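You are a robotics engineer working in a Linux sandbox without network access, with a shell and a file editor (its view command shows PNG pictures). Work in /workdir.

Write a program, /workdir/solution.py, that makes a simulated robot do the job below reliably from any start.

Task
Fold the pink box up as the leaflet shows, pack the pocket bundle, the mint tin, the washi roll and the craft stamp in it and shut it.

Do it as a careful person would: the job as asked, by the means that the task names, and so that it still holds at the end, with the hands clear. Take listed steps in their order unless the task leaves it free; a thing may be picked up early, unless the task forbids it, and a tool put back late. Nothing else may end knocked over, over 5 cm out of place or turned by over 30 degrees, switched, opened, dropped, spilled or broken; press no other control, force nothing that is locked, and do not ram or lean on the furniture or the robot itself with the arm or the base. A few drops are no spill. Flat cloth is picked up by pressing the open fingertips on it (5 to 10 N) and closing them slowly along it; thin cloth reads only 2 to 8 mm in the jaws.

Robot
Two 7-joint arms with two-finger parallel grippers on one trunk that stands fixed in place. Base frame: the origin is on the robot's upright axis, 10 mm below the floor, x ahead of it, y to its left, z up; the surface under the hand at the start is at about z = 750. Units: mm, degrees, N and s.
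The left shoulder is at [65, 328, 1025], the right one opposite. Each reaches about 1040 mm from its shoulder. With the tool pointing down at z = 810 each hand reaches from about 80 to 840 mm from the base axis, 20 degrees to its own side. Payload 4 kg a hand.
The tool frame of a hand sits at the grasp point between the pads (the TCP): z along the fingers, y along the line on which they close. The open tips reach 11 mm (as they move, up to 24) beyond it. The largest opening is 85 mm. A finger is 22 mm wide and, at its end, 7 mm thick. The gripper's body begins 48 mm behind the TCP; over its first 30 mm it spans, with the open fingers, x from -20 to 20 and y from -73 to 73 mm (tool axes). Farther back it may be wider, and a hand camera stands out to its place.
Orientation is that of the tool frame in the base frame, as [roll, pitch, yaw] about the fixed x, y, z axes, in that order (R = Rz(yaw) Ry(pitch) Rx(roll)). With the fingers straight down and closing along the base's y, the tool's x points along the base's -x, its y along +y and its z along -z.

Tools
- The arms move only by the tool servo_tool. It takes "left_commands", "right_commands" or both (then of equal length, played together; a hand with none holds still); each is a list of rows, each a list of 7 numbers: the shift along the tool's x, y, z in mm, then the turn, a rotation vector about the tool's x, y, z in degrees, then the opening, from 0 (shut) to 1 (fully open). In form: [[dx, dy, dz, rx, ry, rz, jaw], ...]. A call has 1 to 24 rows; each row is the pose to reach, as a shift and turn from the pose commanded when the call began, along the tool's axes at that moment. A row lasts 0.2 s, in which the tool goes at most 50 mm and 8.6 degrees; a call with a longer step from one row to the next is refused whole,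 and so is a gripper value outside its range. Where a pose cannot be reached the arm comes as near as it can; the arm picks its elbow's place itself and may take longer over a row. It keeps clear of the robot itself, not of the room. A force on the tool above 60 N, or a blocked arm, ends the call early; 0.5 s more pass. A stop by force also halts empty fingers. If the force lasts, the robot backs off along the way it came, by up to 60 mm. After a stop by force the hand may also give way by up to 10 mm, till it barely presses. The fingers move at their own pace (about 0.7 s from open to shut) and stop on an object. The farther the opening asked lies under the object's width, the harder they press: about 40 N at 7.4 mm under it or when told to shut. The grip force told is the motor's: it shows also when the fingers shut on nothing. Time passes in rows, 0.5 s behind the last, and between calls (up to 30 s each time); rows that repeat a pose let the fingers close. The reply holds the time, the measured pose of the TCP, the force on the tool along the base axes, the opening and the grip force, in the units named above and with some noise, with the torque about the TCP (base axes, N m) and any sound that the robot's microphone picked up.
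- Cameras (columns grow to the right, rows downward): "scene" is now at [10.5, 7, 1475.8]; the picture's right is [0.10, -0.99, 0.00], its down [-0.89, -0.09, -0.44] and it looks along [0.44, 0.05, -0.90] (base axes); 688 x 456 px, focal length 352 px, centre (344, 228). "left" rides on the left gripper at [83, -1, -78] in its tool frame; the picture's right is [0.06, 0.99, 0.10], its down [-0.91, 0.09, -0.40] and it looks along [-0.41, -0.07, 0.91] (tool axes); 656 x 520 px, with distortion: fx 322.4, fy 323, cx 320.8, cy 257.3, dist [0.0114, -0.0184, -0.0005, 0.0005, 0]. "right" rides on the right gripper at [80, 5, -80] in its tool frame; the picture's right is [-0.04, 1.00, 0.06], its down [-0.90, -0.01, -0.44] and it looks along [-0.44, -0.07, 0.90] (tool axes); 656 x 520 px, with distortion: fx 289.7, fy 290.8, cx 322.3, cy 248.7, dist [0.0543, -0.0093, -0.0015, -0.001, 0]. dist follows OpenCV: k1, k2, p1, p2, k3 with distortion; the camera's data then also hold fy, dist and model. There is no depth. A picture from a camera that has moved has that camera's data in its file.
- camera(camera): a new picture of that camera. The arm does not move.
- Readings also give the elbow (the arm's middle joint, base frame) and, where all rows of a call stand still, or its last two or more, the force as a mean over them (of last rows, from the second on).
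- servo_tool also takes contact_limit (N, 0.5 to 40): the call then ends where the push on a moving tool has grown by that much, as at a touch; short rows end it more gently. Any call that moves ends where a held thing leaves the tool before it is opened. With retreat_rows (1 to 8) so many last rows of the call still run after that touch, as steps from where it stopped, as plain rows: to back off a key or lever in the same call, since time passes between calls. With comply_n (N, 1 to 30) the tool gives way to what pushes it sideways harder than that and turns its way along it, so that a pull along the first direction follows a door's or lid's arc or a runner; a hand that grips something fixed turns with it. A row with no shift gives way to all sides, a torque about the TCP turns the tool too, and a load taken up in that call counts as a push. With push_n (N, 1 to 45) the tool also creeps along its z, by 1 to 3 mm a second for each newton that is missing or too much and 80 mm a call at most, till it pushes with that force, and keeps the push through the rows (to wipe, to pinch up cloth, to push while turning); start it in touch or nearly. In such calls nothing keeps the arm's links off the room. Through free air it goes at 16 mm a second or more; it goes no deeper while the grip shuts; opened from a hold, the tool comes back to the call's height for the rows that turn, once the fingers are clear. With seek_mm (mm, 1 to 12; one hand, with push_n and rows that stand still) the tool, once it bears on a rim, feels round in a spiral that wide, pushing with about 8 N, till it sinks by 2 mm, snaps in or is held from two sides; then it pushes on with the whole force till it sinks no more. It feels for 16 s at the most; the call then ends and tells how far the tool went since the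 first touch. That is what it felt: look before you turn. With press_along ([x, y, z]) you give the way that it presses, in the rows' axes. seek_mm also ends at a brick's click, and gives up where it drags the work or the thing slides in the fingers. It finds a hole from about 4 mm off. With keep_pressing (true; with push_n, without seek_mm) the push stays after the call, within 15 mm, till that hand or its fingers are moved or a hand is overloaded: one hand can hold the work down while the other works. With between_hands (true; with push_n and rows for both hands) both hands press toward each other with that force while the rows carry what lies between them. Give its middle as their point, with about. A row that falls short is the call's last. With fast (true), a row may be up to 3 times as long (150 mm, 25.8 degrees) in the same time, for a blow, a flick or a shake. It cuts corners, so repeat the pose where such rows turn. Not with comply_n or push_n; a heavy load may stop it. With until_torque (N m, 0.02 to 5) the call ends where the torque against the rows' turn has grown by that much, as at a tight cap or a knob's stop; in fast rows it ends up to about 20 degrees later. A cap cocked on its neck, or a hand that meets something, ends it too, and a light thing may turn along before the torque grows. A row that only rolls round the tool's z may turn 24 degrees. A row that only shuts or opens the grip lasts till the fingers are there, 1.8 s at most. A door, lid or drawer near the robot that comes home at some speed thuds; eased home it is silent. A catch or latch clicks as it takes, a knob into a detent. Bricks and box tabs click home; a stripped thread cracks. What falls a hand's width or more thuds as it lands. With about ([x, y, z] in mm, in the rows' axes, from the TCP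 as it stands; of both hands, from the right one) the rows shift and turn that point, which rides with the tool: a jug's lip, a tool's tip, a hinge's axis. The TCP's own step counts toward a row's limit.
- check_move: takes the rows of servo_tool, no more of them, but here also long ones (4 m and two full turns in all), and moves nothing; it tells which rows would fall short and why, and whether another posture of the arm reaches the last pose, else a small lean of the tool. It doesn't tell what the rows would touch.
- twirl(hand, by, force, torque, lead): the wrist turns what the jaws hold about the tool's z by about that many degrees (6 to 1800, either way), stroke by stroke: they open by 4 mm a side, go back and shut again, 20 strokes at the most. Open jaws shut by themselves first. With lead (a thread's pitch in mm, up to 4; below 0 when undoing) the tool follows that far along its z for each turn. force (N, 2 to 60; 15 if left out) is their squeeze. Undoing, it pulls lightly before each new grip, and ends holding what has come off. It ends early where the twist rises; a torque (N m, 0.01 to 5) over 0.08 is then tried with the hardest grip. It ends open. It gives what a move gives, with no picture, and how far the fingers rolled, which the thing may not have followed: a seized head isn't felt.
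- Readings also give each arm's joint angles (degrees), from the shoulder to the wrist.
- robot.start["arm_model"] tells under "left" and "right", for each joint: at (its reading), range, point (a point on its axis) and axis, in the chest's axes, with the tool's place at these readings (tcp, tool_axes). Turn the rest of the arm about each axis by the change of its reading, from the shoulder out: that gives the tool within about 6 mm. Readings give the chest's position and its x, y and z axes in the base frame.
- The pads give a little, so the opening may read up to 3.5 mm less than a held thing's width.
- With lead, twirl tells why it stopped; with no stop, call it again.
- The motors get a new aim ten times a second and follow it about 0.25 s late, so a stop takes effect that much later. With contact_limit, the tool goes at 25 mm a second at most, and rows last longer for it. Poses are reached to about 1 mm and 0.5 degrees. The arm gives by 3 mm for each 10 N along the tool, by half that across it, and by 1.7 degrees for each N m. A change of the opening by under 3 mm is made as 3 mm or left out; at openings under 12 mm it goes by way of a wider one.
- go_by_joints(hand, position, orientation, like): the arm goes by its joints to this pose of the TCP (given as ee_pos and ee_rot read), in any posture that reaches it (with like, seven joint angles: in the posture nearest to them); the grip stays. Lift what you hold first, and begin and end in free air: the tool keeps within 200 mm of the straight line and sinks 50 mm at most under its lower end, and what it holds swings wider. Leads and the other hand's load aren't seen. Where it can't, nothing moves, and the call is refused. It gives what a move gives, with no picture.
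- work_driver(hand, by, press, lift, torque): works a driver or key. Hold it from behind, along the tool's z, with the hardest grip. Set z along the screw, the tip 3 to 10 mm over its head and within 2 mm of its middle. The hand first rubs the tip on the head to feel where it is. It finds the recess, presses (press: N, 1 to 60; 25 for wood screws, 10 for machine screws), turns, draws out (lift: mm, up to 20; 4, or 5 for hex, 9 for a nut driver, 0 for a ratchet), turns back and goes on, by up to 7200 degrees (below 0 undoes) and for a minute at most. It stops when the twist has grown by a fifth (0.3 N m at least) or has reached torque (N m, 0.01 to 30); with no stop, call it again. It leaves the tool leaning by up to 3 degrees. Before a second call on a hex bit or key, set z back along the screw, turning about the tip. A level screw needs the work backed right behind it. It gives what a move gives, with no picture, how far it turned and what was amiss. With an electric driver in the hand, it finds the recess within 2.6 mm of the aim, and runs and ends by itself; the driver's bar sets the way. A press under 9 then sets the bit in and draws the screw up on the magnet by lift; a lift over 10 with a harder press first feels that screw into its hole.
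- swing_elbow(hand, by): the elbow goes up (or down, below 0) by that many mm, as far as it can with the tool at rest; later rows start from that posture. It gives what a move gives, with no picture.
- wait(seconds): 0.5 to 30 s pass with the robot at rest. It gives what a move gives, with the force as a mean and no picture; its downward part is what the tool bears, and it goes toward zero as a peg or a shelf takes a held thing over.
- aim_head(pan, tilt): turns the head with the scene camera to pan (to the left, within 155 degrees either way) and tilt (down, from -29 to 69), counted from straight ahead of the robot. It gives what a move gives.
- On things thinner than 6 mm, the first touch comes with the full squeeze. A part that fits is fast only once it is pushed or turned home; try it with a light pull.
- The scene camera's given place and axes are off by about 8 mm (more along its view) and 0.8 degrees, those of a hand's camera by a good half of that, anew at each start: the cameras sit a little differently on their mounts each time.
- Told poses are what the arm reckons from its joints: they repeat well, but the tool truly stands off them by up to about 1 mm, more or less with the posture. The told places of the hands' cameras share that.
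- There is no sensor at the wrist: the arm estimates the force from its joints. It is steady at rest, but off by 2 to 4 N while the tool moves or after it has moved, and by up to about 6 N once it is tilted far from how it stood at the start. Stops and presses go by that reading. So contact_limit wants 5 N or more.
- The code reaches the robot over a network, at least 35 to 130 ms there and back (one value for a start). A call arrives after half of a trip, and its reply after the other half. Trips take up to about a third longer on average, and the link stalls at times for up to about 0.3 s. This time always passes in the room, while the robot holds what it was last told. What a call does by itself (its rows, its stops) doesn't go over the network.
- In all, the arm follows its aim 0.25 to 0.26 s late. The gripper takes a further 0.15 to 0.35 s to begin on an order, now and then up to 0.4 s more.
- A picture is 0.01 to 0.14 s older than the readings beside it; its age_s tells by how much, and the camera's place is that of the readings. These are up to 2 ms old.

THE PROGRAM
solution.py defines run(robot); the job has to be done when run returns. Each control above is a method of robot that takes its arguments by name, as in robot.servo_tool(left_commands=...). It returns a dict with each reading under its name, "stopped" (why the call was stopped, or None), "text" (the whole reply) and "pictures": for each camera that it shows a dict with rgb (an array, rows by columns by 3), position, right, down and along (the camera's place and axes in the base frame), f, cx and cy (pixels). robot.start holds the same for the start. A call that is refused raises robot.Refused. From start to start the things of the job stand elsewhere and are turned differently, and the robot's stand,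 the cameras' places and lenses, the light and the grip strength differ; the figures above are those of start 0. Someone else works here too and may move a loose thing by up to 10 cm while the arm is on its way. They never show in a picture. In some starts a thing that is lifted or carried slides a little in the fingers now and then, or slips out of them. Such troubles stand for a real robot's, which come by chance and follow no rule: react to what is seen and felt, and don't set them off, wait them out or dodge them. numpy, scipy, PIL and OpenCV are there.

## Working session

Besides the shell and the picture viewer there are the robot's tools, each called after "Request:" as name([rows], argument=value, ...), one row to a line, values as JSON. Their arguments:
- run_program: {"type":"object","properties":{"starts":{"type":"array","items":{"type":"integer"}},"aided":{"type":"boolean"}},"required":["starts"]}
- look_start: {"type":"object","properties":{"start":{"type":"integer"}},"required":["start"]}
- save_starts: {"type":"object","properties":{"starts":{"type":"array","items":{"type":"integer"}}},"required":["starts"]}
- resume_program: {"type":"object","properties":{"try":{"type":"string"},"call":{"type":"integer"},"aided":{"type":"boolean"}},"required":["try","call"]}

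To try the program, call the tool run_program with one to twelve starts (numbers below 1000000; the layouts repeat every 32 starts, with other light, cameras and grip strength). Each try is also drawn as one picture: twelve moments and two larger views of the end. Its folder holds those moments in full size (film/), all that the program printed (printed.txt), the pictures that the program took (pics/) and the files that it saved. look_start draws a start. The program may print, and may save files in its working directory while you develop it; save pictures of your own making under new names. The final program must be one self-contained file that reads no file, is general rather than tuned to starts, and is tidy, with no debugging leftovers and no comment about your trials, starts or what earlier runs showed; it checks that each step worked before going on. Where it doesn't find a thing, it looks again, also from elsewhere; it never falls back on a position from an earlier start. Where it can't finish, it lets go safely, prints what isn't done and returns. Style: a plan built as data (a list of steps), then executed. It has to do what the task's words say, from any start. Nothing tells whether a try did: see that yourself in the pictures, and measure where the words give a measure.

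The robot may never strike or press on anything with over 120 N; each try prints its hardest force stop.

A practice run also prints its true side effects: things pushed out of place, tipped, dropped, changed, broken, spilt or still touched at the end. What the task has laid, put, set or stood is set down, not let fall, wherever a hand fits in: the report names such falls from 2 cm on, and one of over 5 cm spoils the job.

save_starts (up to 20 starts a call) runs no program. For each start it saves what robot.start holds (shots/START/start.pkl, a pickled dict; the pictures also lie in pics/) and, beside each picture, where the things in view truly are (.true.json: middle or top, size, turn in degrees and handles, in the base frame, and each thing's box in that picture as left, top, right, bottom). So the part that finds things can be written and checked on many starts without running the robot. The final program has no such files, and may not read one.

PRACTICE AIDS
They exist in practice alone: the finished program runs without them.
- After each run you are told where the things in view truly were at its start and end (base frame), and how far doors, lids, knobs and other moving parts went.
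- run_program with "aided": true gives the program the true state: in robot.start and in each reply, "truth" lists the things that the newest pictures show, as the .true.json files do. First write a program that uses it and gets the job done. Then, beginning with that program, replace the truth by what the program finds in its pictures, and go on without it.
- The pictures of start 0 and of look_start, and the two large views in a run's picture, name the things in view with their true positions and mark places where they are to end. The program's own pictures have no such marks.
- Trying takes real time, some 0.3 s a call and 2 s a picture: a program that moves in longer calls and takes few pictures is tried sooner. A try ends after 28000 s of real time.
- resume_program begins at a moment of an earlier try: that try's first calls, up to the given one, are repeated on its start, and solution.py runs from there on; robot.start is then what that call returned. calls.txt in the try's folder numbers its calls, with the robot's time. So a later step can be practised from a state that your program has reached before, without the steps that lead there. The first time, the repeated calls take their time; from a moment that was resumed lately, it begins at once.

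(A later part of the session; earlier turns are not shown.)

View /workdir/v/a.png

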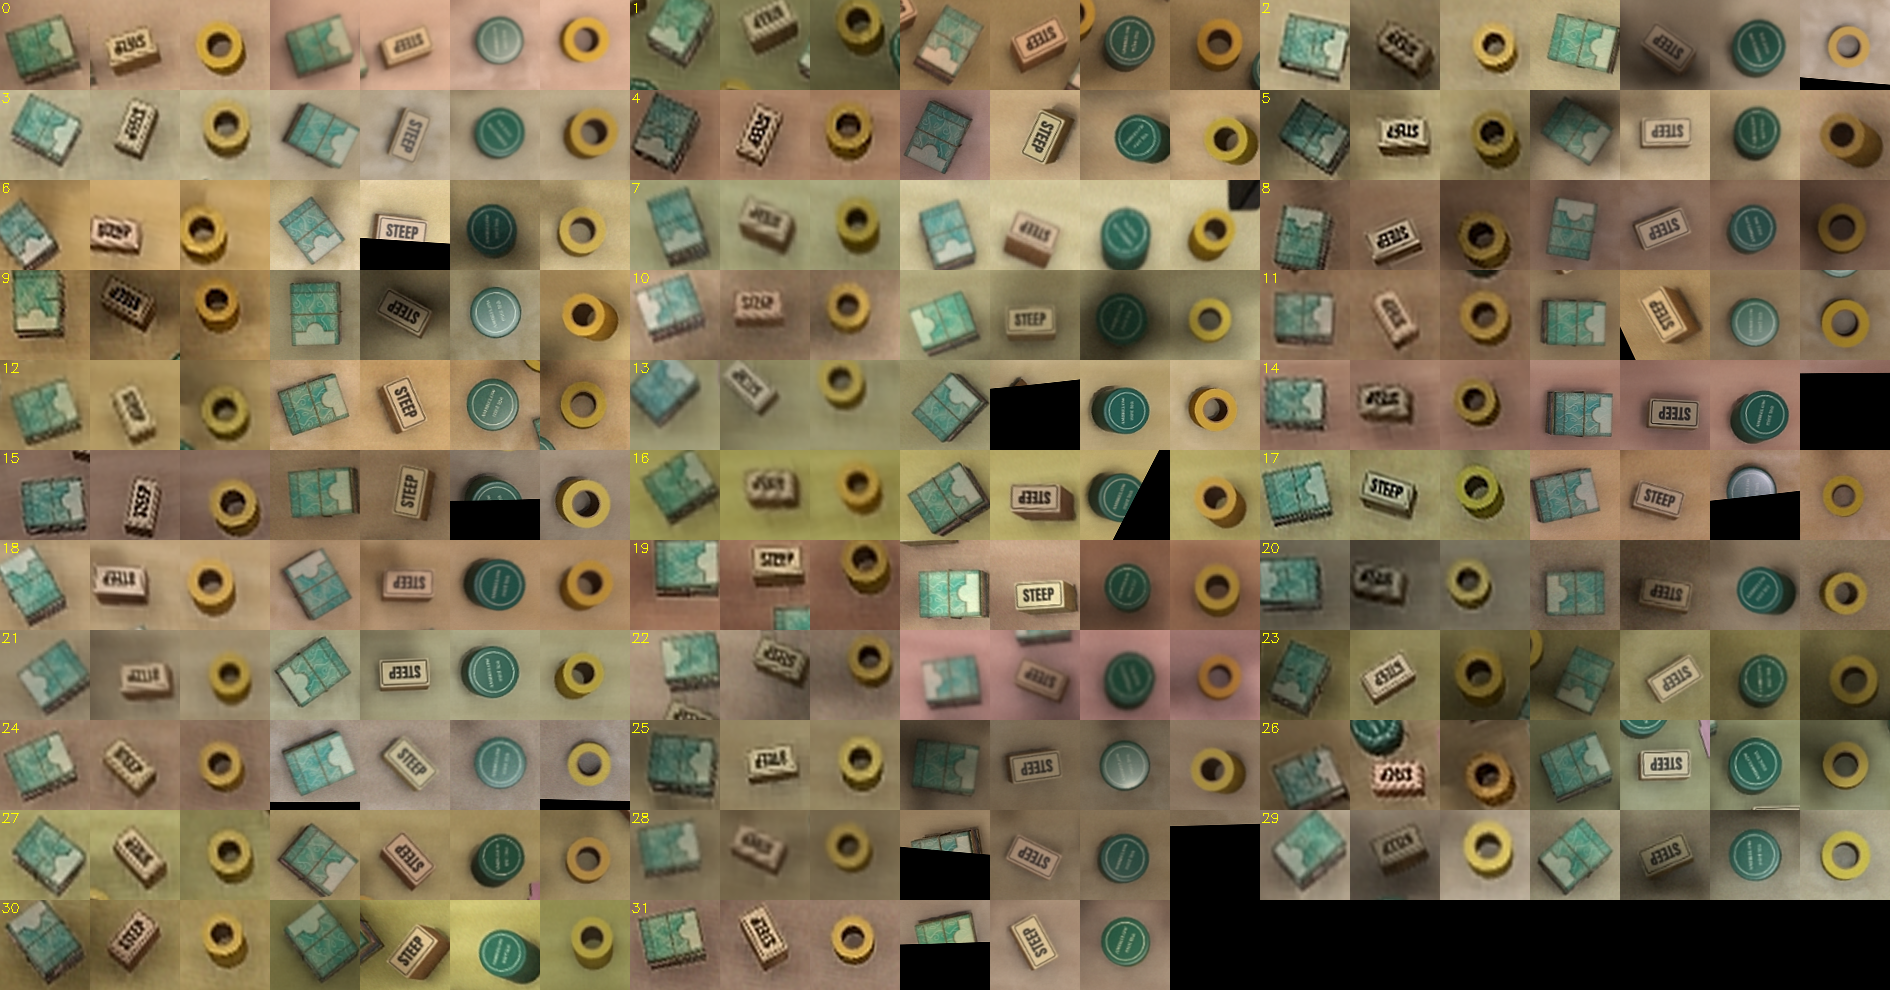

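```bash
cd /workdir; ls; ls dev; cat dev/lib2.py
```

```text
dev
pics
runs
shots
solution.py
start0
v
exp_back.py
exp_close.py
exp_roll.py
exp_straddle.py
exp_wings.py
fitc.py
kin.py
lib0.py
lib1.py
lib2.py
log.sh
mont.py
ortho.py
tab.py
vis.py
import numpy as np, cv2, pickle, json
from scipy.spatial.transform import Rotation as Rot
_log=open('log.txt','w')
def print(*a): _log.write(' '.join(str(x) for x in a)+'\n'); _log.flush()
def V(*a): return np.array(a,float)
EX,EY,EZ=np.eye(3)
def sin(a): return np.sin(np.radians(a))
def cos(a): return np.cos(np.radians(a))
def unit(v):
    v=np.asarray(v,float); return v/np.linalg.norm(v)
def rot(axis,deg): return Rot.from_rotvec(unit(axis)*np.radians(deg)).as_matrix()
def span(a,b,step): return np.linspace(a,b,int(np.ceil(abs(b-a)/step))+1)
DOWN=np.diag([1.,-1,-1])
def ori(yaw=0,lx=0,ly=0):
    "tool down, yawed, its body leaning toward +X by lx and +Y by ly"
    return Rot.from_rotvec(np.radians([-ly,lx,0])).as_matrix()@rot([0,0,1],yaw)@DOWN
def things(r):
    t=r.get('truth',[]); t=t['things'] if isinstance(t,dict) else t
    return {x['name'].replace('pink box ',''):x for x in t}
def extra(r):
    return ' | '.join(l for l in r['text'].split('\n') if l and not l.startswith(('clock','stops so far','left_','right_','chest','head pan','left joints allow','right joints allow')))
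PIV={'left side':(81.5,0),'right side':(-81.5,0),'front wall':(0,76.5),'back wall':(0,-76.5)}
def true_frame(r):
    T=things(r); A=[];B=[]
    for k,v in PIV.items():
        if k in T: A.append(v);B.append(T[k]['pivot'][:2])
    A.append((0,0));B.append(T['pink box']['centre'][:2])
    A=np.array(A,float);B=np.array(B,float)
    Z=rot([0,0,1],T['pink box']['yaw']-180)
    c=(B-A@Z[:2,:2].T).mean(0)
    return np.array([*c,(T['pink box']['foot_top_z'][0]+T['pink box']['centre'][2]-1.5)/2]),Z
def tipz(j):
    return -33.2+np.sqrt(57.5**2-(42.7*j-5.7)**2)
JP=np.array([[60.1,329.9,896.3],[60.1,335.3,1024.7],[60.1,341.6,1235.1],[60,335.2,1445.4],[60,328.9,1653.8],[60,328.6,1759.8],[60,328.5,1927.3],[60,328.4,2069.3]])
JA=np.array([[0,0,-1],[0,1,0],[0,0,1],[0,1,0],[0,0,1],[0,1,0],[0,0,1.]])
def give(h,q):
    R=np.eye(3);t=np.zeros(3);P=[];A=[]
    for p,a,x in zip(JP,JA,q):
        P.append(R@p+t);A.append(R@a); r=rot(a,x); t=t+R@(p-r@p); R=R@r
    tip=R@(JP[7]+24*EZ)+t; J=np.cross(A,tip-np.array(P)).T/1000; z=R[:,2]
    C=J@np.diag([1.1]*4+[1.5]*3)@J.T+.15*np.eye(3)+.16*np.outer(z,z)
    M=np.diag([1,1 if h=='left' else -1,1])
    return M@C@M
class Bot:
    def __init__(s,robot,z=None):
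        s.r=robot; s.last=robot.start; s.p={}; s.R={}; s.j={}; s.z=z
        if 'left_ee_pos' not in s.last: s.wait(.5)
        for h in ('left','right'):
            s.sync(h)
            if np.linalg.norm(s.last[h+'_force'])>5: s.p[h]-=give(h,s.last[h+'_joint angles'])@s.last[h+'_force']
            s.j[h]=min(1,max(0,s.last[h+'_finger_gap']/85)); s.j[h]*=s.j[h]>.02
        if 'pink box' not in things(s.last): s.look()
        s.frame()
    def frame(s):
        s.c,s.Z=true_frame(s.last)
        if s.z: s.c[2]=s.z
    def W(s,p): return s.c+s.Z@np.array(p,float)
    def sync(s,h):
        s.p[h]=np.array(s.last[h+'_ee_pos'],float)
        s.R[h]=Rot.from_euler('xyz',s.last[h+'_ee_rot'],degrees=True).as_matrix()
    def local(s,h):
        R=Rot.from_euler('xyz',s.last[h+'_ee_rot'],degrees=True).as_matrix()
        return s.Z.T@(np.array(s.last[h+'_ee_pos'])+R[:,2]*tipz(np.clip(s.last[h+'_finger_gap']/85,0,1))-s.c)
    def F(s,h): return s.Z.T@np.array(s.last[h+'_force'])
    def cmd(s,h): return s.Z.T@(s.p[h]+s.R[h][:,2]*tipz(s.j[h])-s.c)
    def rows(s,h,way,v=45,w=8):
        "way: dicts p (tip middle, box frame), R, f (force exerted), g (gap mm), v"
        C=give(h,s.last[h+'_joint angles']); p0,R0,j0=s.p[h],s.R[h],s.j[h]; P=[]
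        for x in way:
            if not isinstance(x,dict): x=dict(p=x)
            R=s.Z@x['R'] if x.get('R') is not None else R0; j=x['g']/85 if 'g' in x else j0
            p=s.W(x['p'])-R[:,2]*tipz(j)+C@s.Z@np.array(x.get('f',(0,0,0)),float) if 'p' in x else p0
            rv=Rot.from_matrix(R0.T@R).as_rotvec()
            n=int(max(x.get('n',1),np.ceil(np.linalg.norm(p-p0)/x.get('v',v)),np.ceil(np.degrees(np.linalg.norm(rv))/w)))
            P+=[(p0+(p-p0)*k/n,R0@Rot.from_rotvec(rv*k/n).as_matrix(),j) for k in range(1,n+1)]
            p0,R0,j0=p,R,j
        return P
    def play(s,PP,**kw):
        n=max(len(P) for P in PP.values()); PP={h:P+[P[-1]]*(n-len(P)) for h,P in PP.items()}
        i=0
        while i<n:
            a={}
            for h,P in PP.items():
                c=P[i:i+24]
                a[h+'_commands']=[[float(x) for x in [*(s.R[h].T@(p-s.p[h])),*np.degrees(Rot.from_matrix(s.R[h].T@B).as_rotvec()),j]] for p,B,j in c]
                s.p[h],s.R[h],s.j[h]=c[-1]
            s.last=s.r.servo_tool(**a,**kw)
            ex=extra(s.last); st=s.last['stopped']
            if ex: print('   NOTE',ex[:200].replace('the commanded pose is now the measured one',''),[s.last[h+'_joint angles'] for h in PP] if 'short' in ex else '')
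            if st and 'held thing left' in ex:
                for h in ('left','right'):
                    PP.setdefault(h,[(s.p[h],s.R[h],s.j[h])]*n); s.sync(h)
                i+=int(ex.split('in row ')[1].split()[0])-1; continue
            if st or 'short' in ex or 'push_n' in kw:
                for h in (('left','right') if st else PP): s.sync(h)
                if st: break
            i+=24
    def go(s,h,*way,v=45,w=8,**kw): s.play({h:s.rows(h,way,v,w)},**kw)
    def up(s,h,z=90):
        p=s.local(h); s.go(h,dict(p=p,v=8),(p[0],p[1],max(z,p[2])))
    def hop(s,h,p,R,z=90,g=0):
        q=s.local(h); z=max(z,p[2])
        s.go(h,dict(p=q,v=8),(q[0],q[1],max(z,q[2])),dict(p=(p[0],p[1],z),R=R,g=g),dict(p=p,v=30))
    def press(s,h,x,y,R,f=35,z=90,side=(0,0)):
        s.hop(h,(x,y,10),R,z)
        s.go(h,dict(p=(x,y,3),v=4),dict(p=(x,y,3),f=(0,0,-f*.6),v=5),dict(p=(x,y,3),f=(*side,-f),v=5))
        s.show('press',h)
    def home(s,h,p):
        s.last=s.r.go_by_joints(hand=h,position=p,orientation=[180,0,0],like=[0,20,0,90,0,70,0]); s.sync(h)
    def look(s,cam='scene'): s.last={**s.last,**s.r.camera(camera=cam)}
    def wait(s,t): s.last=s.r.wait(seconds=t)
    def ang(s,k): return things(s.last)[k]['now']
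    def show(s,tag,h=None):
        r=s.last; T=things(r); o=f"{tag} t={r['clock']:.0f}"
        for k in ([h] if h in('left','right') else ['left','right'] if h else []): o+=f" {k[0]}:{s.local(k).round(1).tolist()} F{s.F(k).round().astype(int).tolist()}".replace(', ',',')+(f" g{r[k+'_finger_gap']}" if r[k+'_finger_gap']>1 else '')
        if 'pink box' in T: o+=f" box{T['pink box']['centre']} {T['pink box']['yaw']}".replace('.0','').replace(', ',',')+(f" tilt{T['pink box']['tilt']}" if T['pink box']['tilt'] else '')
        A={''.join(w[0] for w in k.split()):v['now'] for k,v in sorted(T.items()) if 'now' in v}
        old=getattr(s,'old',{}); ch={k:v for k,v in A.items() if abs(v-old.get(k,0))>.9}; s.old={**old,**ch}
        print(o+' '+' '.join(f"{k}={v:.0f}" for k,v in ch.items()))
def lift_edge(b,h,H,u,L,R,force=14,half=11,top=50,T=4.5,chunk=24):
    H=V(*H,0);u=V(*u,0)
    P=lambda a,z: H+u*(a+half)+EZ*z
    b.hop(h,P(L+6,4),R,70)
    b.go(h,P(L+5,-.5),dict(p=P(L,0),f=-2*EZ),dict(p=P(L,0),f=-force*u-2*EZ),v=4); b.show('edge',h)
    L1=L
    for i in range(3):
        L0,L1=L1,(b.local(h)-H)@u-half
        if L0-L1<1.2: break
        b.go(h,dict(p=P(L1,0),f=-force*u-2*EZ),v=4); b.show('edge',h)
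    way=[]
    for a in span(0,top,150/L):
        d=u*cos(a)+EZ*sin(a); n=EZ*cos(a)-u*sin(a)
        way.append(dict(p=P(L1-L,0)+L*d,f=-force*d+min(T,T*a/14)*n))
    for i in range(0,len(way),chunk):
        b.go(h,*way[i:i+chunk]); b.show('stroke1',h)
        ok=b.F(h)@u>3
        if not ok: break
    b.go(h,P(L*cos(top)+3,L*sin(top)+5),P(L+6,L*sin(top)),P(L+6,2),v=12); b.show('rest'); b.frame(); return ok
def fold_over(b,h,H,u,L,top,hold,half=11,T=4):
    H=V(*H,0);u=V(*u,0)
    P=lambda a,z: H+u*(a+half)+EZ*z
    r=L-13
    way=[dict(p=P(L*cos(a)+1.5*sin(a),max(1.5,L*sin(a)-13)),f=-T*u) for a in span(15,90,7.5)]
    way+=[dict(p=P(r*cos(a)+1.5*sin(a),1.5+r*sin(a)-1.5*cos(a)),f=T*L/r*(EZ*cos(a)-u*sin(a))) for a in span(90,top,10)[1:]]
    b.go(h,*way); b.show('stroke2',h)
    if hold: b.wait(hold); b.show('held',h)
    b.go(h,*[x['p'] for x in way[:6:-2]],P(L*.6,L+20)); b.show('rest'); b.frame()
def fold_ear(b,h,sx,sy,top=150,hold=0,z=7,r=42,turn=True):
    H=V(81.5*sx,73.5*sy,z); way=[]
    for a in span(-30,top,10):
        yaw=-sx*sy*(180-top)*np.clip((a-45)/45,0,1)*turn
        R=ori(yaw)
        d=V(-sx*sin(a),sy*cos(a),0); n=V(sx*cos(a),sy*sin(a),0)
        sup=11*abs(n@R[:,0])+12*abs(n@R[:,1])
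        way.append(dict(p=H+r*d+(1.5+sup)*n,R=R,f=-n*2))
    b.hop(h,way[0]['p'],ori(),75)
    b.go(h,*way[:8]); b.show('ear 40',h)
    b.go(h,*way[8:13]); b.show('ear 90',h)
    b.go(h,*way[13:]); b.show('ear',h)
    if hold: b.wait(hold)
    back=way[:8:-2]
    b.go(h,*back,dict(p=V(*back[-1]['p'][:2],75))); b.show('ear rest'); b.frame()
def lidstate(b):
    T=things(b.last); o=''
    for k in ('lid','lid flap'):
        if k in T:
            p=b.Z.T@(V(*T[k]['pivot'])-b.c); o+=f" {k}@({p[1]:.0f},{p[2]:.0f})"
            if k=='lid': o+=f" alpha {np.degrees(np.arctan2(p[2]-1.5,-76.6-p[1])):.0f}"
    return o
HB=V(0,-76.6,1.5)
def lidpt(x,s,d,al,be):
    "point s along the lid and d inside it"
    th=al+be
    return HB+V(x,-49.1*cos(al)-s*cos(th)+d*sin(th),49.1*sin(al)+s*sin(th)+d*cos(th))
```

```bash
cd /workdir; for f in dev/exp_roll.py dev/exp_wings.py dev/exp_back.py dev/exp_close.py; do echo "=== $f"; awk '/^def run/{p=1} p' $f; done; wc -l dev/*.py
```

```text
=== dev/exp_roll.py
def run(robot):
    b=Bot(robot,735.8); h='left'
    def P(y,z,g,lean=0,f=(0,0,0)):
        R=ori(0,0,-lean); return dict(p=V(-42,y,z)-R[:,1]*g/2,g=g,f=f,R=R)
    b.hop(h,P(132,50,56)['p'],ori(),105,g=56)
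    b.go(h,*[P(y,z,56,0,-2*EZ) for y,z in ((100,54),(80,60),(60,60),(43,55),(33,42))],v=6); b.show(f'top',h)
    for y,z,g,l in ((33,31,47,0),(38,21,42,4),(45,14,37,8),(53,12,30,8),(59,12,24,8),(64,12,19.5,8),(68.3,12,15.5,8)):
        b.go(h,dict(P(y,z,g,l),n=4)); b.show(f'g{g}',h)
        if b.F(h)[2]>15: return
    b.go(h,dict(P(70,13,9,2.5),n=5)); b.show(f'g9',h)
    for f in (8,16,24):
        b.go(h,dict(P(70,13,9,2.5,-f*EZ),n=3)); b.show(f'f',h)
    b.go(h,dict(P(70,13,9,2.5,-8*EZ),n=3))
    b.go(h,dict(g=20,n=6)); b.show('open',h)
    b.up(h,110)
    b.show('rest')
    b.up('right',110)
    b.look('left');b.look()
=== dev/exp_wings.py
def run(robot):
    b=Bot(robot,735.8); h='left'
    b.hop(h,(0,73,60),ori(),80)
    for f in (15,30):
        b.go(h,dict(p=(0,73,52),f=-f*EZ),v=3); b.show('top',h)
    b.wait(3); b.up(h,70); b.show('top')
    b.hop('right',(0,-330,130),ori(),130); b.look('right')
    b.hop(h,(0,73,25),ori(),70,g=30)
    b.go(h,dict(p=(0,73,25),g=13,n=3)); b.go(h,(0,73+85,25),v=10); b.go(h,dict(g=30,n=3)); b.up(h,80); b.show('shifted'); b.frame()
    b.press('left',30,-195,ori(0,0,25),f=26,side=(-7,0)); b.frame()
    lift_edge(b,'right',(-77.2,-205),(-1,0),41,ori(0),force=15,T=5,top=55)
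    fold_over(b,'right',(-77.2,-205),(-1,0),41,160,4)
    b.hop('right',(-100,-340,90),ori())
    b.press('left',-30,-195,ori(0,-8,25),z=15,f=26,side=(7,0))
    b.hop('right',(135,-330,90),ori())
    lift_edge(b,'right',(77.2,-205),(1,0),41,ori(0),force=15,T=5,top=55)
    fold_over(b,'right',(77.2,-205),(1,0),41,165,4)
    b.hop('right',(100,-330,90),ori())
    b.press('left',0,-175,ori(0,0,25),z=15,f=26,side=(0,-7))
    lift_edge(b,'right',(0,-269),(0,-1),41,ori(-90),force=15,T=5.3,top=55)
    fold_over(b,'right',(0,-269),(0,-1),41,177,8)
    b.up('left',110); b.hop('left',(0,100,150),ori()); b.hop('right',(0,-330,150),ori())
    b.look('right');b.look()
=== dev/exp_back.py
def run(robot):
    b=Bot(robot,735.8); h='right'; b.look('right')
    b.press('left',30,-195,ori(0,0,25),f=26,side=(-7,0)); b.frame()
    lift_edge(b,'right',(-77.2,-205),(-1,0),41,ori(0),force=17,T=5,top=45,chunk=5)
    fold_over(b,'right',(-77.2,-205),(-1,0),41,100,0,T=3)
    b.hop('right',(-100,-340,90),ori())
    b.press('left',-30,-195,ori(0,-8,25),z=15,f=26,side=(7,0))
    b.hop('right',(135,-330,90),ori())
    lift_edge(b,'right',(77.2,-205),(1,0),41,ori(0),force=15,T=4,top=45,chunk=5)
    fold_over(b,'right',(77.2,-205),(1,0),41,100,0,T=3)
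    b.hop('right',(100,-330,90),ori())
    b.press('left',0,-175,ori(0,0,25),z=15,f=26,side=(0,-7))
    lift_edge(b,'right',(0,-269),(0,-1),41,ori(-90),force=15,T=5.3,top=50,chunk=5)
    fold_over(b,'right',(0,-269),(0,-1),41,135,2)
    robot.aim_head(pan=-40,tilt=50)
    b.hop(h,(0,-330,130),ori(-90),130); b.look()
    b.press('left',25,15,ori(90,0,18),f=22); b.frame()
    b.go(h,dict(p=lidpt(-85,110,70,0,0),R=ori(-90,0,-42),g=50),dict(p=lidpt(-85,58,20,0,0),v=20),dict(p=lidpt(-81,58,20,0,0),g=20,n=3),dict(p=lidpt(-77,58,20,0,0),g=0,n=6)); b.show('pinch',h)
    b.go(h,*[dict(p=lidpt(-77,58,20,a,0),R=ori(-90,0,a-42)) for a in span(0,52,4)]); b.show(lidstate(b),h)
    b.wait(3)
    b.go(h,*[dict(p=lidpt(-77,58,20,a,0),R=ori(-90,0,a-42)) for a in span(52,22,7)],dict(p=lidpt(-82,58,20,22,0),g=50,n=5),dict(p=lidpt(-82,70,70,22,0),v=20))
    b.go(h,(-76,-200,160),dict(p=(0,-300,160),g=0),dict(p=(0,-295,50),R=ori(-90,0,-45))); b.look();b.show('rest'+lidstate(b))
    def Q(al,be,s=108,f=1.2):
        th=al+be; R=ori(-90,0,-np.interp(th,[30,70,120,180],[48,42,10,10])); n=V(0,sin(th),cos(th))
        return dict(p=lidpt(0,s,-1.5,al,be)+11*R[:,0],R=R,f=f*n)
    b.go(h,Q(14,0,f=0),v=15)
    b.go(h,*[Q(a,0) for a in span(14,90,5)],Q(90,5),Q(90,10),Q(90,15)); b.wait(10); b.show('held'+lidstate(b),h)
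    b.go(h,*[Q(a,0,f=0) for a in span(90,30,8)],dict(p=(0,-280,90))); b.look(); b.show('rest'+lidstate(b))
    b.up('left',110); b.look(); b.show('free'+lidstate(b))
=== dev/exp_close.py
def run(robot):
    b=Bot(robot,735.8); h='right'
    def Q(al,be,s=108,f=1.2):
        th=al+be; R=ori(-90,0,-np.interp(th,[30,70,120,180],[48,42,20,20])); n=V(0,sin(th),cos(th))
        return dict(p=lidpt(0,s,-1.5,al,be)+11*R[:,0]-n*max(0,22*R[:,0]@n),R=R,f=f*n+EY*min(1,be/40))
    def see(t): b.look(); b.show(t+lidstate(b),'both')
    def both(r,l): b.play({'right':b.rows('right',r),'left':b.rows('left',l)})
    R=ori(90,0,16)
    def Fl(be,a): return dict(p=lidpt(0,143.3+1.5+19*cos(a),19*sin(a),90,be)+11*R[:,0],R=R,f=-3*EY)
    b.go('left',(0,100,42),dict(p=(0,100,108),R=R),dict(Fl(60,116),v=8)); see('flap')
    B=span(60,78,2)
    both([Q(90,a) for a in B],[Fl(a,116) for a in B]); see('78')
    b.go('left',(0,105,66),(0,150,120)); see('let')
    b.go(h,*[Q(90,a,f=4) for a in span(78,92,2)]); see('91')
    b.wait(10); b.up(h,190); see('free')
  203 dev/exp_back.py
  189 dev/exp_close.py
  180 dev/exp_roll.py
  202 dev/exp_straddle.py
  185 dev/exp_wings.py
   14 dev/fitc.py
   16 dev/kin.py
   65 dev/lib0.py
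  111 dev/lib1.py
  174 dev/lib2.py
   15 dev/mont.py
   34 dev/ortho.py
   16 dev/tab.py
   12 dev/vis.py
 1416 total
```

```bash
cd /workdir; for n in 017 018 019 023 028 044; do echo "=== $n"; awk '/^def run/{p=1} p' runs/${n}_start3/solution.py; done; cat dev/log.sh dev/mont.py dev/vis.py dev/ortho.py dev/tab.py dev/kin.py
```

```text
=== 017
def run(robot):
    b=Bot(robot,735.8)
    b.home('left',[400,250,1000]); b.home('right',[400,-500,1000])
    b.look(); b.frame()
    b.press('left',25,30,ori(0,5,25),f=42)
    lift_edge(b,'right',(-81.5,0),(-1,0),49,ori(0))
    b.hop('right',(-100,-170,90),ori())
    b.release('left',20)
    b.press('left',-25,30,ori(0,-5,25),z=20,f=42)
    b.hop('right',(147,-130,90),ori())
    lift_edge(b,'right',(81.5,0),(1,0),49,ori(0))
=== 018
def run(robot):
    b=Bot(robot,735.8)
    b.press('left',25,30,ori(0,5,20),f=36)
    lift_edge(b,'right',(-81.5,0),(-1,0),49,ori(0))
    fold_over(b,'right',(-81.5,0),(-1,0),49,130,30)
    b.hop('right',(-100,-170,90),ori()); b.show('w')
    b.press('left',-25,30,ori(0,-5,20),z=15,f=36)
    b.hop('right',(147,-130,90),ori())
    lift_edge(b,'right',(81.5,0),(1,0),49,ori(0))
    fold_over(b,'right',(81.5,0),(1,0),49,150,3)
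    for t in (2,5,10,30):
        b.wait(t); b.show('w')
    b.up('left',100); b.look()
=== 019
def run(robot):
    b=Bot(robot,735.8)
    b.press('left',-25,35,ori(0,-5,20),z=15,f=25)
    b.hop('right',(120,0,30),ori(),70)
    fold_over(b,'right',(81.5,0),(1,0),49,152,20)
    fold_ear(b,'right',1,-1,150,3)
    b.press('left',25,35,ori(0,5,20),z=15,f=25)
    b.hop('right',(-140,-120,75),ori(),70)
    b.hop('right',(-120,0,30),ori(),70)
    fold_over(b,'right',(-81.5,0),(-1,0),49,155,10)
    fold_ear(b,'right',-1,-1,150,3,turn=False)
    b.hop('left',(0,150,75),ori(),75)
    b.press('right',0,-35,ori(0,0,-20),f=15,z=75)
    fold_ear(b,'left',1,1,150,3)
    fold_ear(b,'left',-1,1,160,3)
    b.hop('left',(0,250,150),ori(),75)
    b.look()
=== 023
def run(robot):
    b=Bot(robot,735.8); h='left'
    b.hop(h,(0,150,110),ori(),75); b.look('left')
    b.press('right',0,-45,ori(0,0,-22),f=36,z=15); b.frame()
    if not lift_edge(b,h,(12,128.6),(0,1),50,ori(-90),force=14,top=54,chunk=6): return
    def P(a,z,lean=0,f=(0,0,0)):
        R=ori(-90,0,lean); return dict(p=V(12,76.5+a,z)-11*R[:,0],R=R,f=f)
    b.go(h,P(102,1),P(101,1,0,-4*EY),v=4); b.show('e',h)
    for aa in ((3,6,9),(12,15,18),(22,26,30),(35,40,45),(50,55,60),(65,70,75),(80,85,90)):
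        way=[]
        for a in aa:
            r=np.interp(a,[0,10,30,60],[101,97,87,84])
            way.append(P(r*cos(a)+1.5*sin(a),1+r*sin(a),np.interp(a,[0,20,50,90],[0,20,20,0]),-np.interp(a,[0,40],[4,2])*EY))
        b.go(h,*way); b.show(f'a{a}',h)
    for a in span(90,180,15)[1:]:
        b.go(h,P(40*cos(a)+1.5*sin(a),50.5+40*sin(a)-1.5*cos(a),0,4*(EZ*cos(a)-EY*sin(a))),v=5); b.show(f'top{a}',h)
    b.wait(4)
    b.go(h,P(-30,75),P(-10,100),P(-10,115),v=10); b.show('rest')
    b.look('left');b.look()
=== 028
def run(robot):
    b=Bot(robot,735.8); h='left'
    b.show('0','both')
    def P(y,z,f=(0,0,0)): return dict(p=V(0,y+11,z),R=ori(-90),f=f)
    for x in [(70,72,(0,-5,-2)),(65,63,(0,-7,-6)),(62,57,(0,-5,-14)),(61,52,(0,-4,-25)),(61,52,(0,-4,-32))]:
        b.go(h,P(*x),v=3); b.show(f'c',h)
    b.wait(5); b.show(f'c',h)
    b.go(h,P(62,57),P(66,70),P(75,90),v=6); b.show('rest'); b.frame()
    def P(y,z,g,f=(0,0,0)): return dict(p=V(0,y+g/2,z),g=g,f=f)
    b.hop(h,P(90,88,56)['p'],ori(),105,g=56)
    for y,z in ((70,80),(52,68),(43,55)):
        b.go(h,P(y,z,56,-3*EZ),v=5); b.show(f'top',h)
    for y,z,g in ((40,44,56),(39,43,42),(43.5,36,36),(50,29,29),(58,24,21),(64,18,14.5),(68,15,10.2)):
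        b.go(h,dict(P(y,z,g,-3*EZ),n=4)); b.show(f'g{g}',h)
    b.go(h,dict(P(73.2,14,0),n=6)); b.show('shut',h)
    b.go(h,dict(g=20,n=6)); b.show('open',h)
    b.up(h,110)
    b.show('rest')
    b.up('right',110)
    b.look('left');b.look()
=== 044
def run(robot):
    b=Bot(robot,735.8); h='right'
    def Q(al,be,s=108,f=1.2):
        th=al+be; R=ori(-90,0,-np.interp(th,[30,70,120,180],[48,42,20,20])); n=V(0,sin(th),cos(th))
        return dict(p=lidpt(0,s,-1.5,al,be)+11*R[:,0]-n*max(0,22*R[:,0]@n),R=R,f=f*n+EY*min(1,be/40))
    def see(t): b.look(); b.show(t+lidstate(b),'both')
    b.go(h,*[Q(a,0) for a in span(70,90,5)],Q(90,5),Q(90,10),Q(90,15)); b.wait(5); b.go(h,*[Q(a,0,f=0) for a in span(90,30,8)]); see('rest')
    R=ori(90,0,18)
    b.hop('left',V(0,90,42)+11*R[:,0],R); b.go('left',V(0,78,42)+11*R[:,0])
    b.go(h,*[Q(a,0) for a in span(30,90,5)],*[Q(90,a) for a in span(0,60,4)]); see('60')
    b.go('left',dict(p=V(0,85,42)+11*R[:,0]),dict(p=V(0,85,60)+11*R[:,0]),dict(p=V(0,65,60)+11*R[:,0],v=8)); see('guide')
    b.go(h,*[Q(90,a) for a in span(60,70,2)]); see('70')
    b.go(h,*[Q(90,a) for a in span(70,78,2)]); see('78')
    b.go('left',V(0,105,62)+11*R[:,0],(0,150,120))
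    b.go(h,*[Q(90,a,f=4) for a in span(78,92,2)]); see('91')
    b.wait(10); b.up(h,190); see('free')
#!/bin/bash
d=$(ls -d /workdir/runs/* | tail -${1:-1} | head -1)
cat $d/log.txt; tail -1 $d/calls.txt; date +%T
import sys,numpy as np,cv2
# usage: mont.py out cols scale rot180 files...
out,cols,sc,r=sys.argv[1],int(sys.argv[2]),float(sys.argv[3]),int(sys.argv[4])
ims=[]
for f in sys.argv[5:]:
    im=cv2.imread(f)
    if r and 'scene' not in f: im=im[::-1,::-1].copy()
    im=cv2.resize(im,None,fx=sc,fy=sc,interpolation=cv2.INTER_AREA if sc<1 else cv2.INTER_CUBIC)
    cv2.putText(im,f.split('/')[-1][:-4],(5,15),0,0.5,(0,255,255),1)
    ims.append(im)
H=max(i.shape[0] for i in ims);W=max(i.shape[1] for i in ims)
rows=(len(ims)+cols-1)//cols
M=np.zeros((rows*H,cols*W,3),np.uint8)
for k,i in enumerate(ims): M[k//cols*H:k//cols*H+i.shape[0],k%cols*W:k%cols*W+i.shape[1]]=i
cv2.imwrite(out,M)
import numpy as np,cv2,pickle,json
def proj(p,P):
    d=P-p['position']; z=np.maximum(d@p['along'],1e-3); x=d@p['right']/z; y=d@p['down']/z
    k1,k2,p1,p2,k3=p.get('dist',[0]*5); r2=np.minimum(x*x+y*y,3); f=1+k1*r2+k2*r2*r2
    xd=x*f+2*p1*x*y+p2*(r2+2*x*x); yd=y*f+p1*(r2+2*y*y)+2*p2*x*y
    return xd*p['f']+p['cx'],yd*p.get('fy',p['f'])+p['cy']
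def truth(s):
    T={}
    for c in ['scene','left','right']:
        for t in json.load(open(f'/workdir/shots/{s}/pics/000_{c}.true.json'))['things']: T[t['name']]=t
    return T
def start(s): return pickle.load(open(f'/workdir/shots/{s}/start.pkl','rb'))
import pickle,numpy as np,cv2
out=pickle.load(open('runs/003_start21/out.pkl','rb'))
T={}
for r in out:
    tr=r['truth']
    for t in (tr['things'] if isinstance(tr,dict) else tr): T[t['name']]=t
c=np.array(T['pink box']['centre']); 
a=np.array(T['pink box inner wall']['pivot'])-np.array(T['pink box lid flap']['pivot']); a/=np.linalg.norm(a)
ex=np.array([a[1],-a[0],0]); ey=a
c=(np.array(T['pink box front wall']['pivot'])+np.array(T['pink box back wall']['pivot']))/2
print(c,ex,ey)
def L(p): d=np.array(p)-c; return np.round([d@ex,d@ey,d[2]],1)
for k,t in T.items():
    if 'pivot' in t: print(k,'c',L(t['centre']),'piv',L(t['pivot']),t['axis'],[L(h) for h in t.get('handles',[])],t['shut_open'])
def proj(p,P):
    d=P-p['position']; x=d@p['right']/(d@p['along']); y=d@p['down']/(d@p['along'])
    k1,k2,p1,p2,k3=p.get('dist',[0]*5); r2=x*x+y*y; f=1+k1*r2+k2*r2*r2
    xd=x*f+2*p1*x*y+p2*(r2+2*x*x); yd=y*f+p1*(r2+2*y*y)+2*p2*x*y
    return xd*p['f']+p['cx'],yd*p.get('fy',p['f'])+p['cy']
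ims=[]
S=3.5
for r,(y0,y1) in zip(out[5:8],[(0,220),(-160,60),(-340,-120)]):
    p=r['pictures']['right']
    Y,X=np.meshgrid(np.arange(y1,y0,-1/S),np.arange(145,-145,-1/S))
    P=c+X[...,None]*ex+Y[...,None]*ey+[0,0,1.5]
    u,v=proj(p,P)
    im=cv2.remap(p['rgb'][...,::-1].copy(),u.astype('f4'),v.astype('f4'),cv2.INTER_CUBIC)
    im=cv2.convertScaleAbs(im,alpha=1.5)
    for y in range(y0,y1,20):
        cv2.line(im,(int((y1-y)*S),0),(int((y1-y)*S),8),(0,255,255)); cv2.putText(im,str(y),(int((y1-y)*S)-15,20),0,0.4,(0,0,0))
    for x in range(-140,141,20):
        cv2.line(im,(0,int((145-x)*S)),(8,int((145-x)*S)),(0,255,255)); cv2.putText(im,str(x),(10,int((145-x)*S)+4),0,0.4,(0,0,0))
    ims.append(im)
cv2.imwrite('v/a.png',np.hstack(ims))
import sys; sys.path.insert(0,'dev')
from vis import *
ims=[]
for s in range(32):
    T=truth(s); p=start(s)['pictures']['scene']; z=T['pink box']['foot_top_z'][0]
    if 'leaflet' in T: print(s,T['leaflet'])
    S=4
    X,Y=np.meshgrid(np.arange(1000,100,-S),np.arange(500,-750,-S),indexing='ij')
    u,v=proj(p,np.dstack([X,Y,X*0+z]))
    im=cv2.remap(p['rgb'][...,::-1].copy(),u.astype('f4'),v.astype('f4'),cv2.INTER_LINEAR)
    for x in range(200,1000,100):
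        for y in range(-600,500,100): cv2.circle(im,((500-y)//S,(1000-x)//S),1 if (x,y)!=(500,0) else 3,(255,255,0),-1)
    cv2.putText(im,str(s),(3,15),0,.6,(0,255,255),2)
    ims.append(im)
ims+=[ims[0]*0]*4
cv2.imwrite('v/a.png',np.vstack([np.hstack(ims[i:i+6]) for i in range(0,36,6)]))
import pickle,numpy as np
from scipy.spatial.transform import Rotation as Rot
d=pickle.load(open('/workdir/shots/3/start.pkl','rb'))
M=d['arm_model']; CH=np.array(d['chest position'])
def fk(h,q):
    m=M[h]; R=np.eye(3); t=np.zeros(3); pts=[];axs=[]
    for i in range(7):
        p=np.array(m['point'][i]); a=np.array(m['axis'][i]); a/=np.linalg.norm(a)
        pts.append(R@p+t+CH); axs.append(R@a)
        r=Rot.from_rotvec(a*np.radians(q[i]-m['at'][i])).as_matrix()
        t=t+R@(p-r@p); R=R@r
    return R@np.array(m['tcp'])+t+CH, R@np.array(m['tool_axes']).T, np.array(pts), np.array(axs)
if __name__=='__main__':
    np.set_printoptions(precision=2,suppress=True)
    for h in ('left','right'): print(*fk(h,np.zeros(7)),sep='\n')
    print(fk('left',[6.1, 90.5, -96.1, 86.4, 91.8, 71.8, 175.3])[:2])
```

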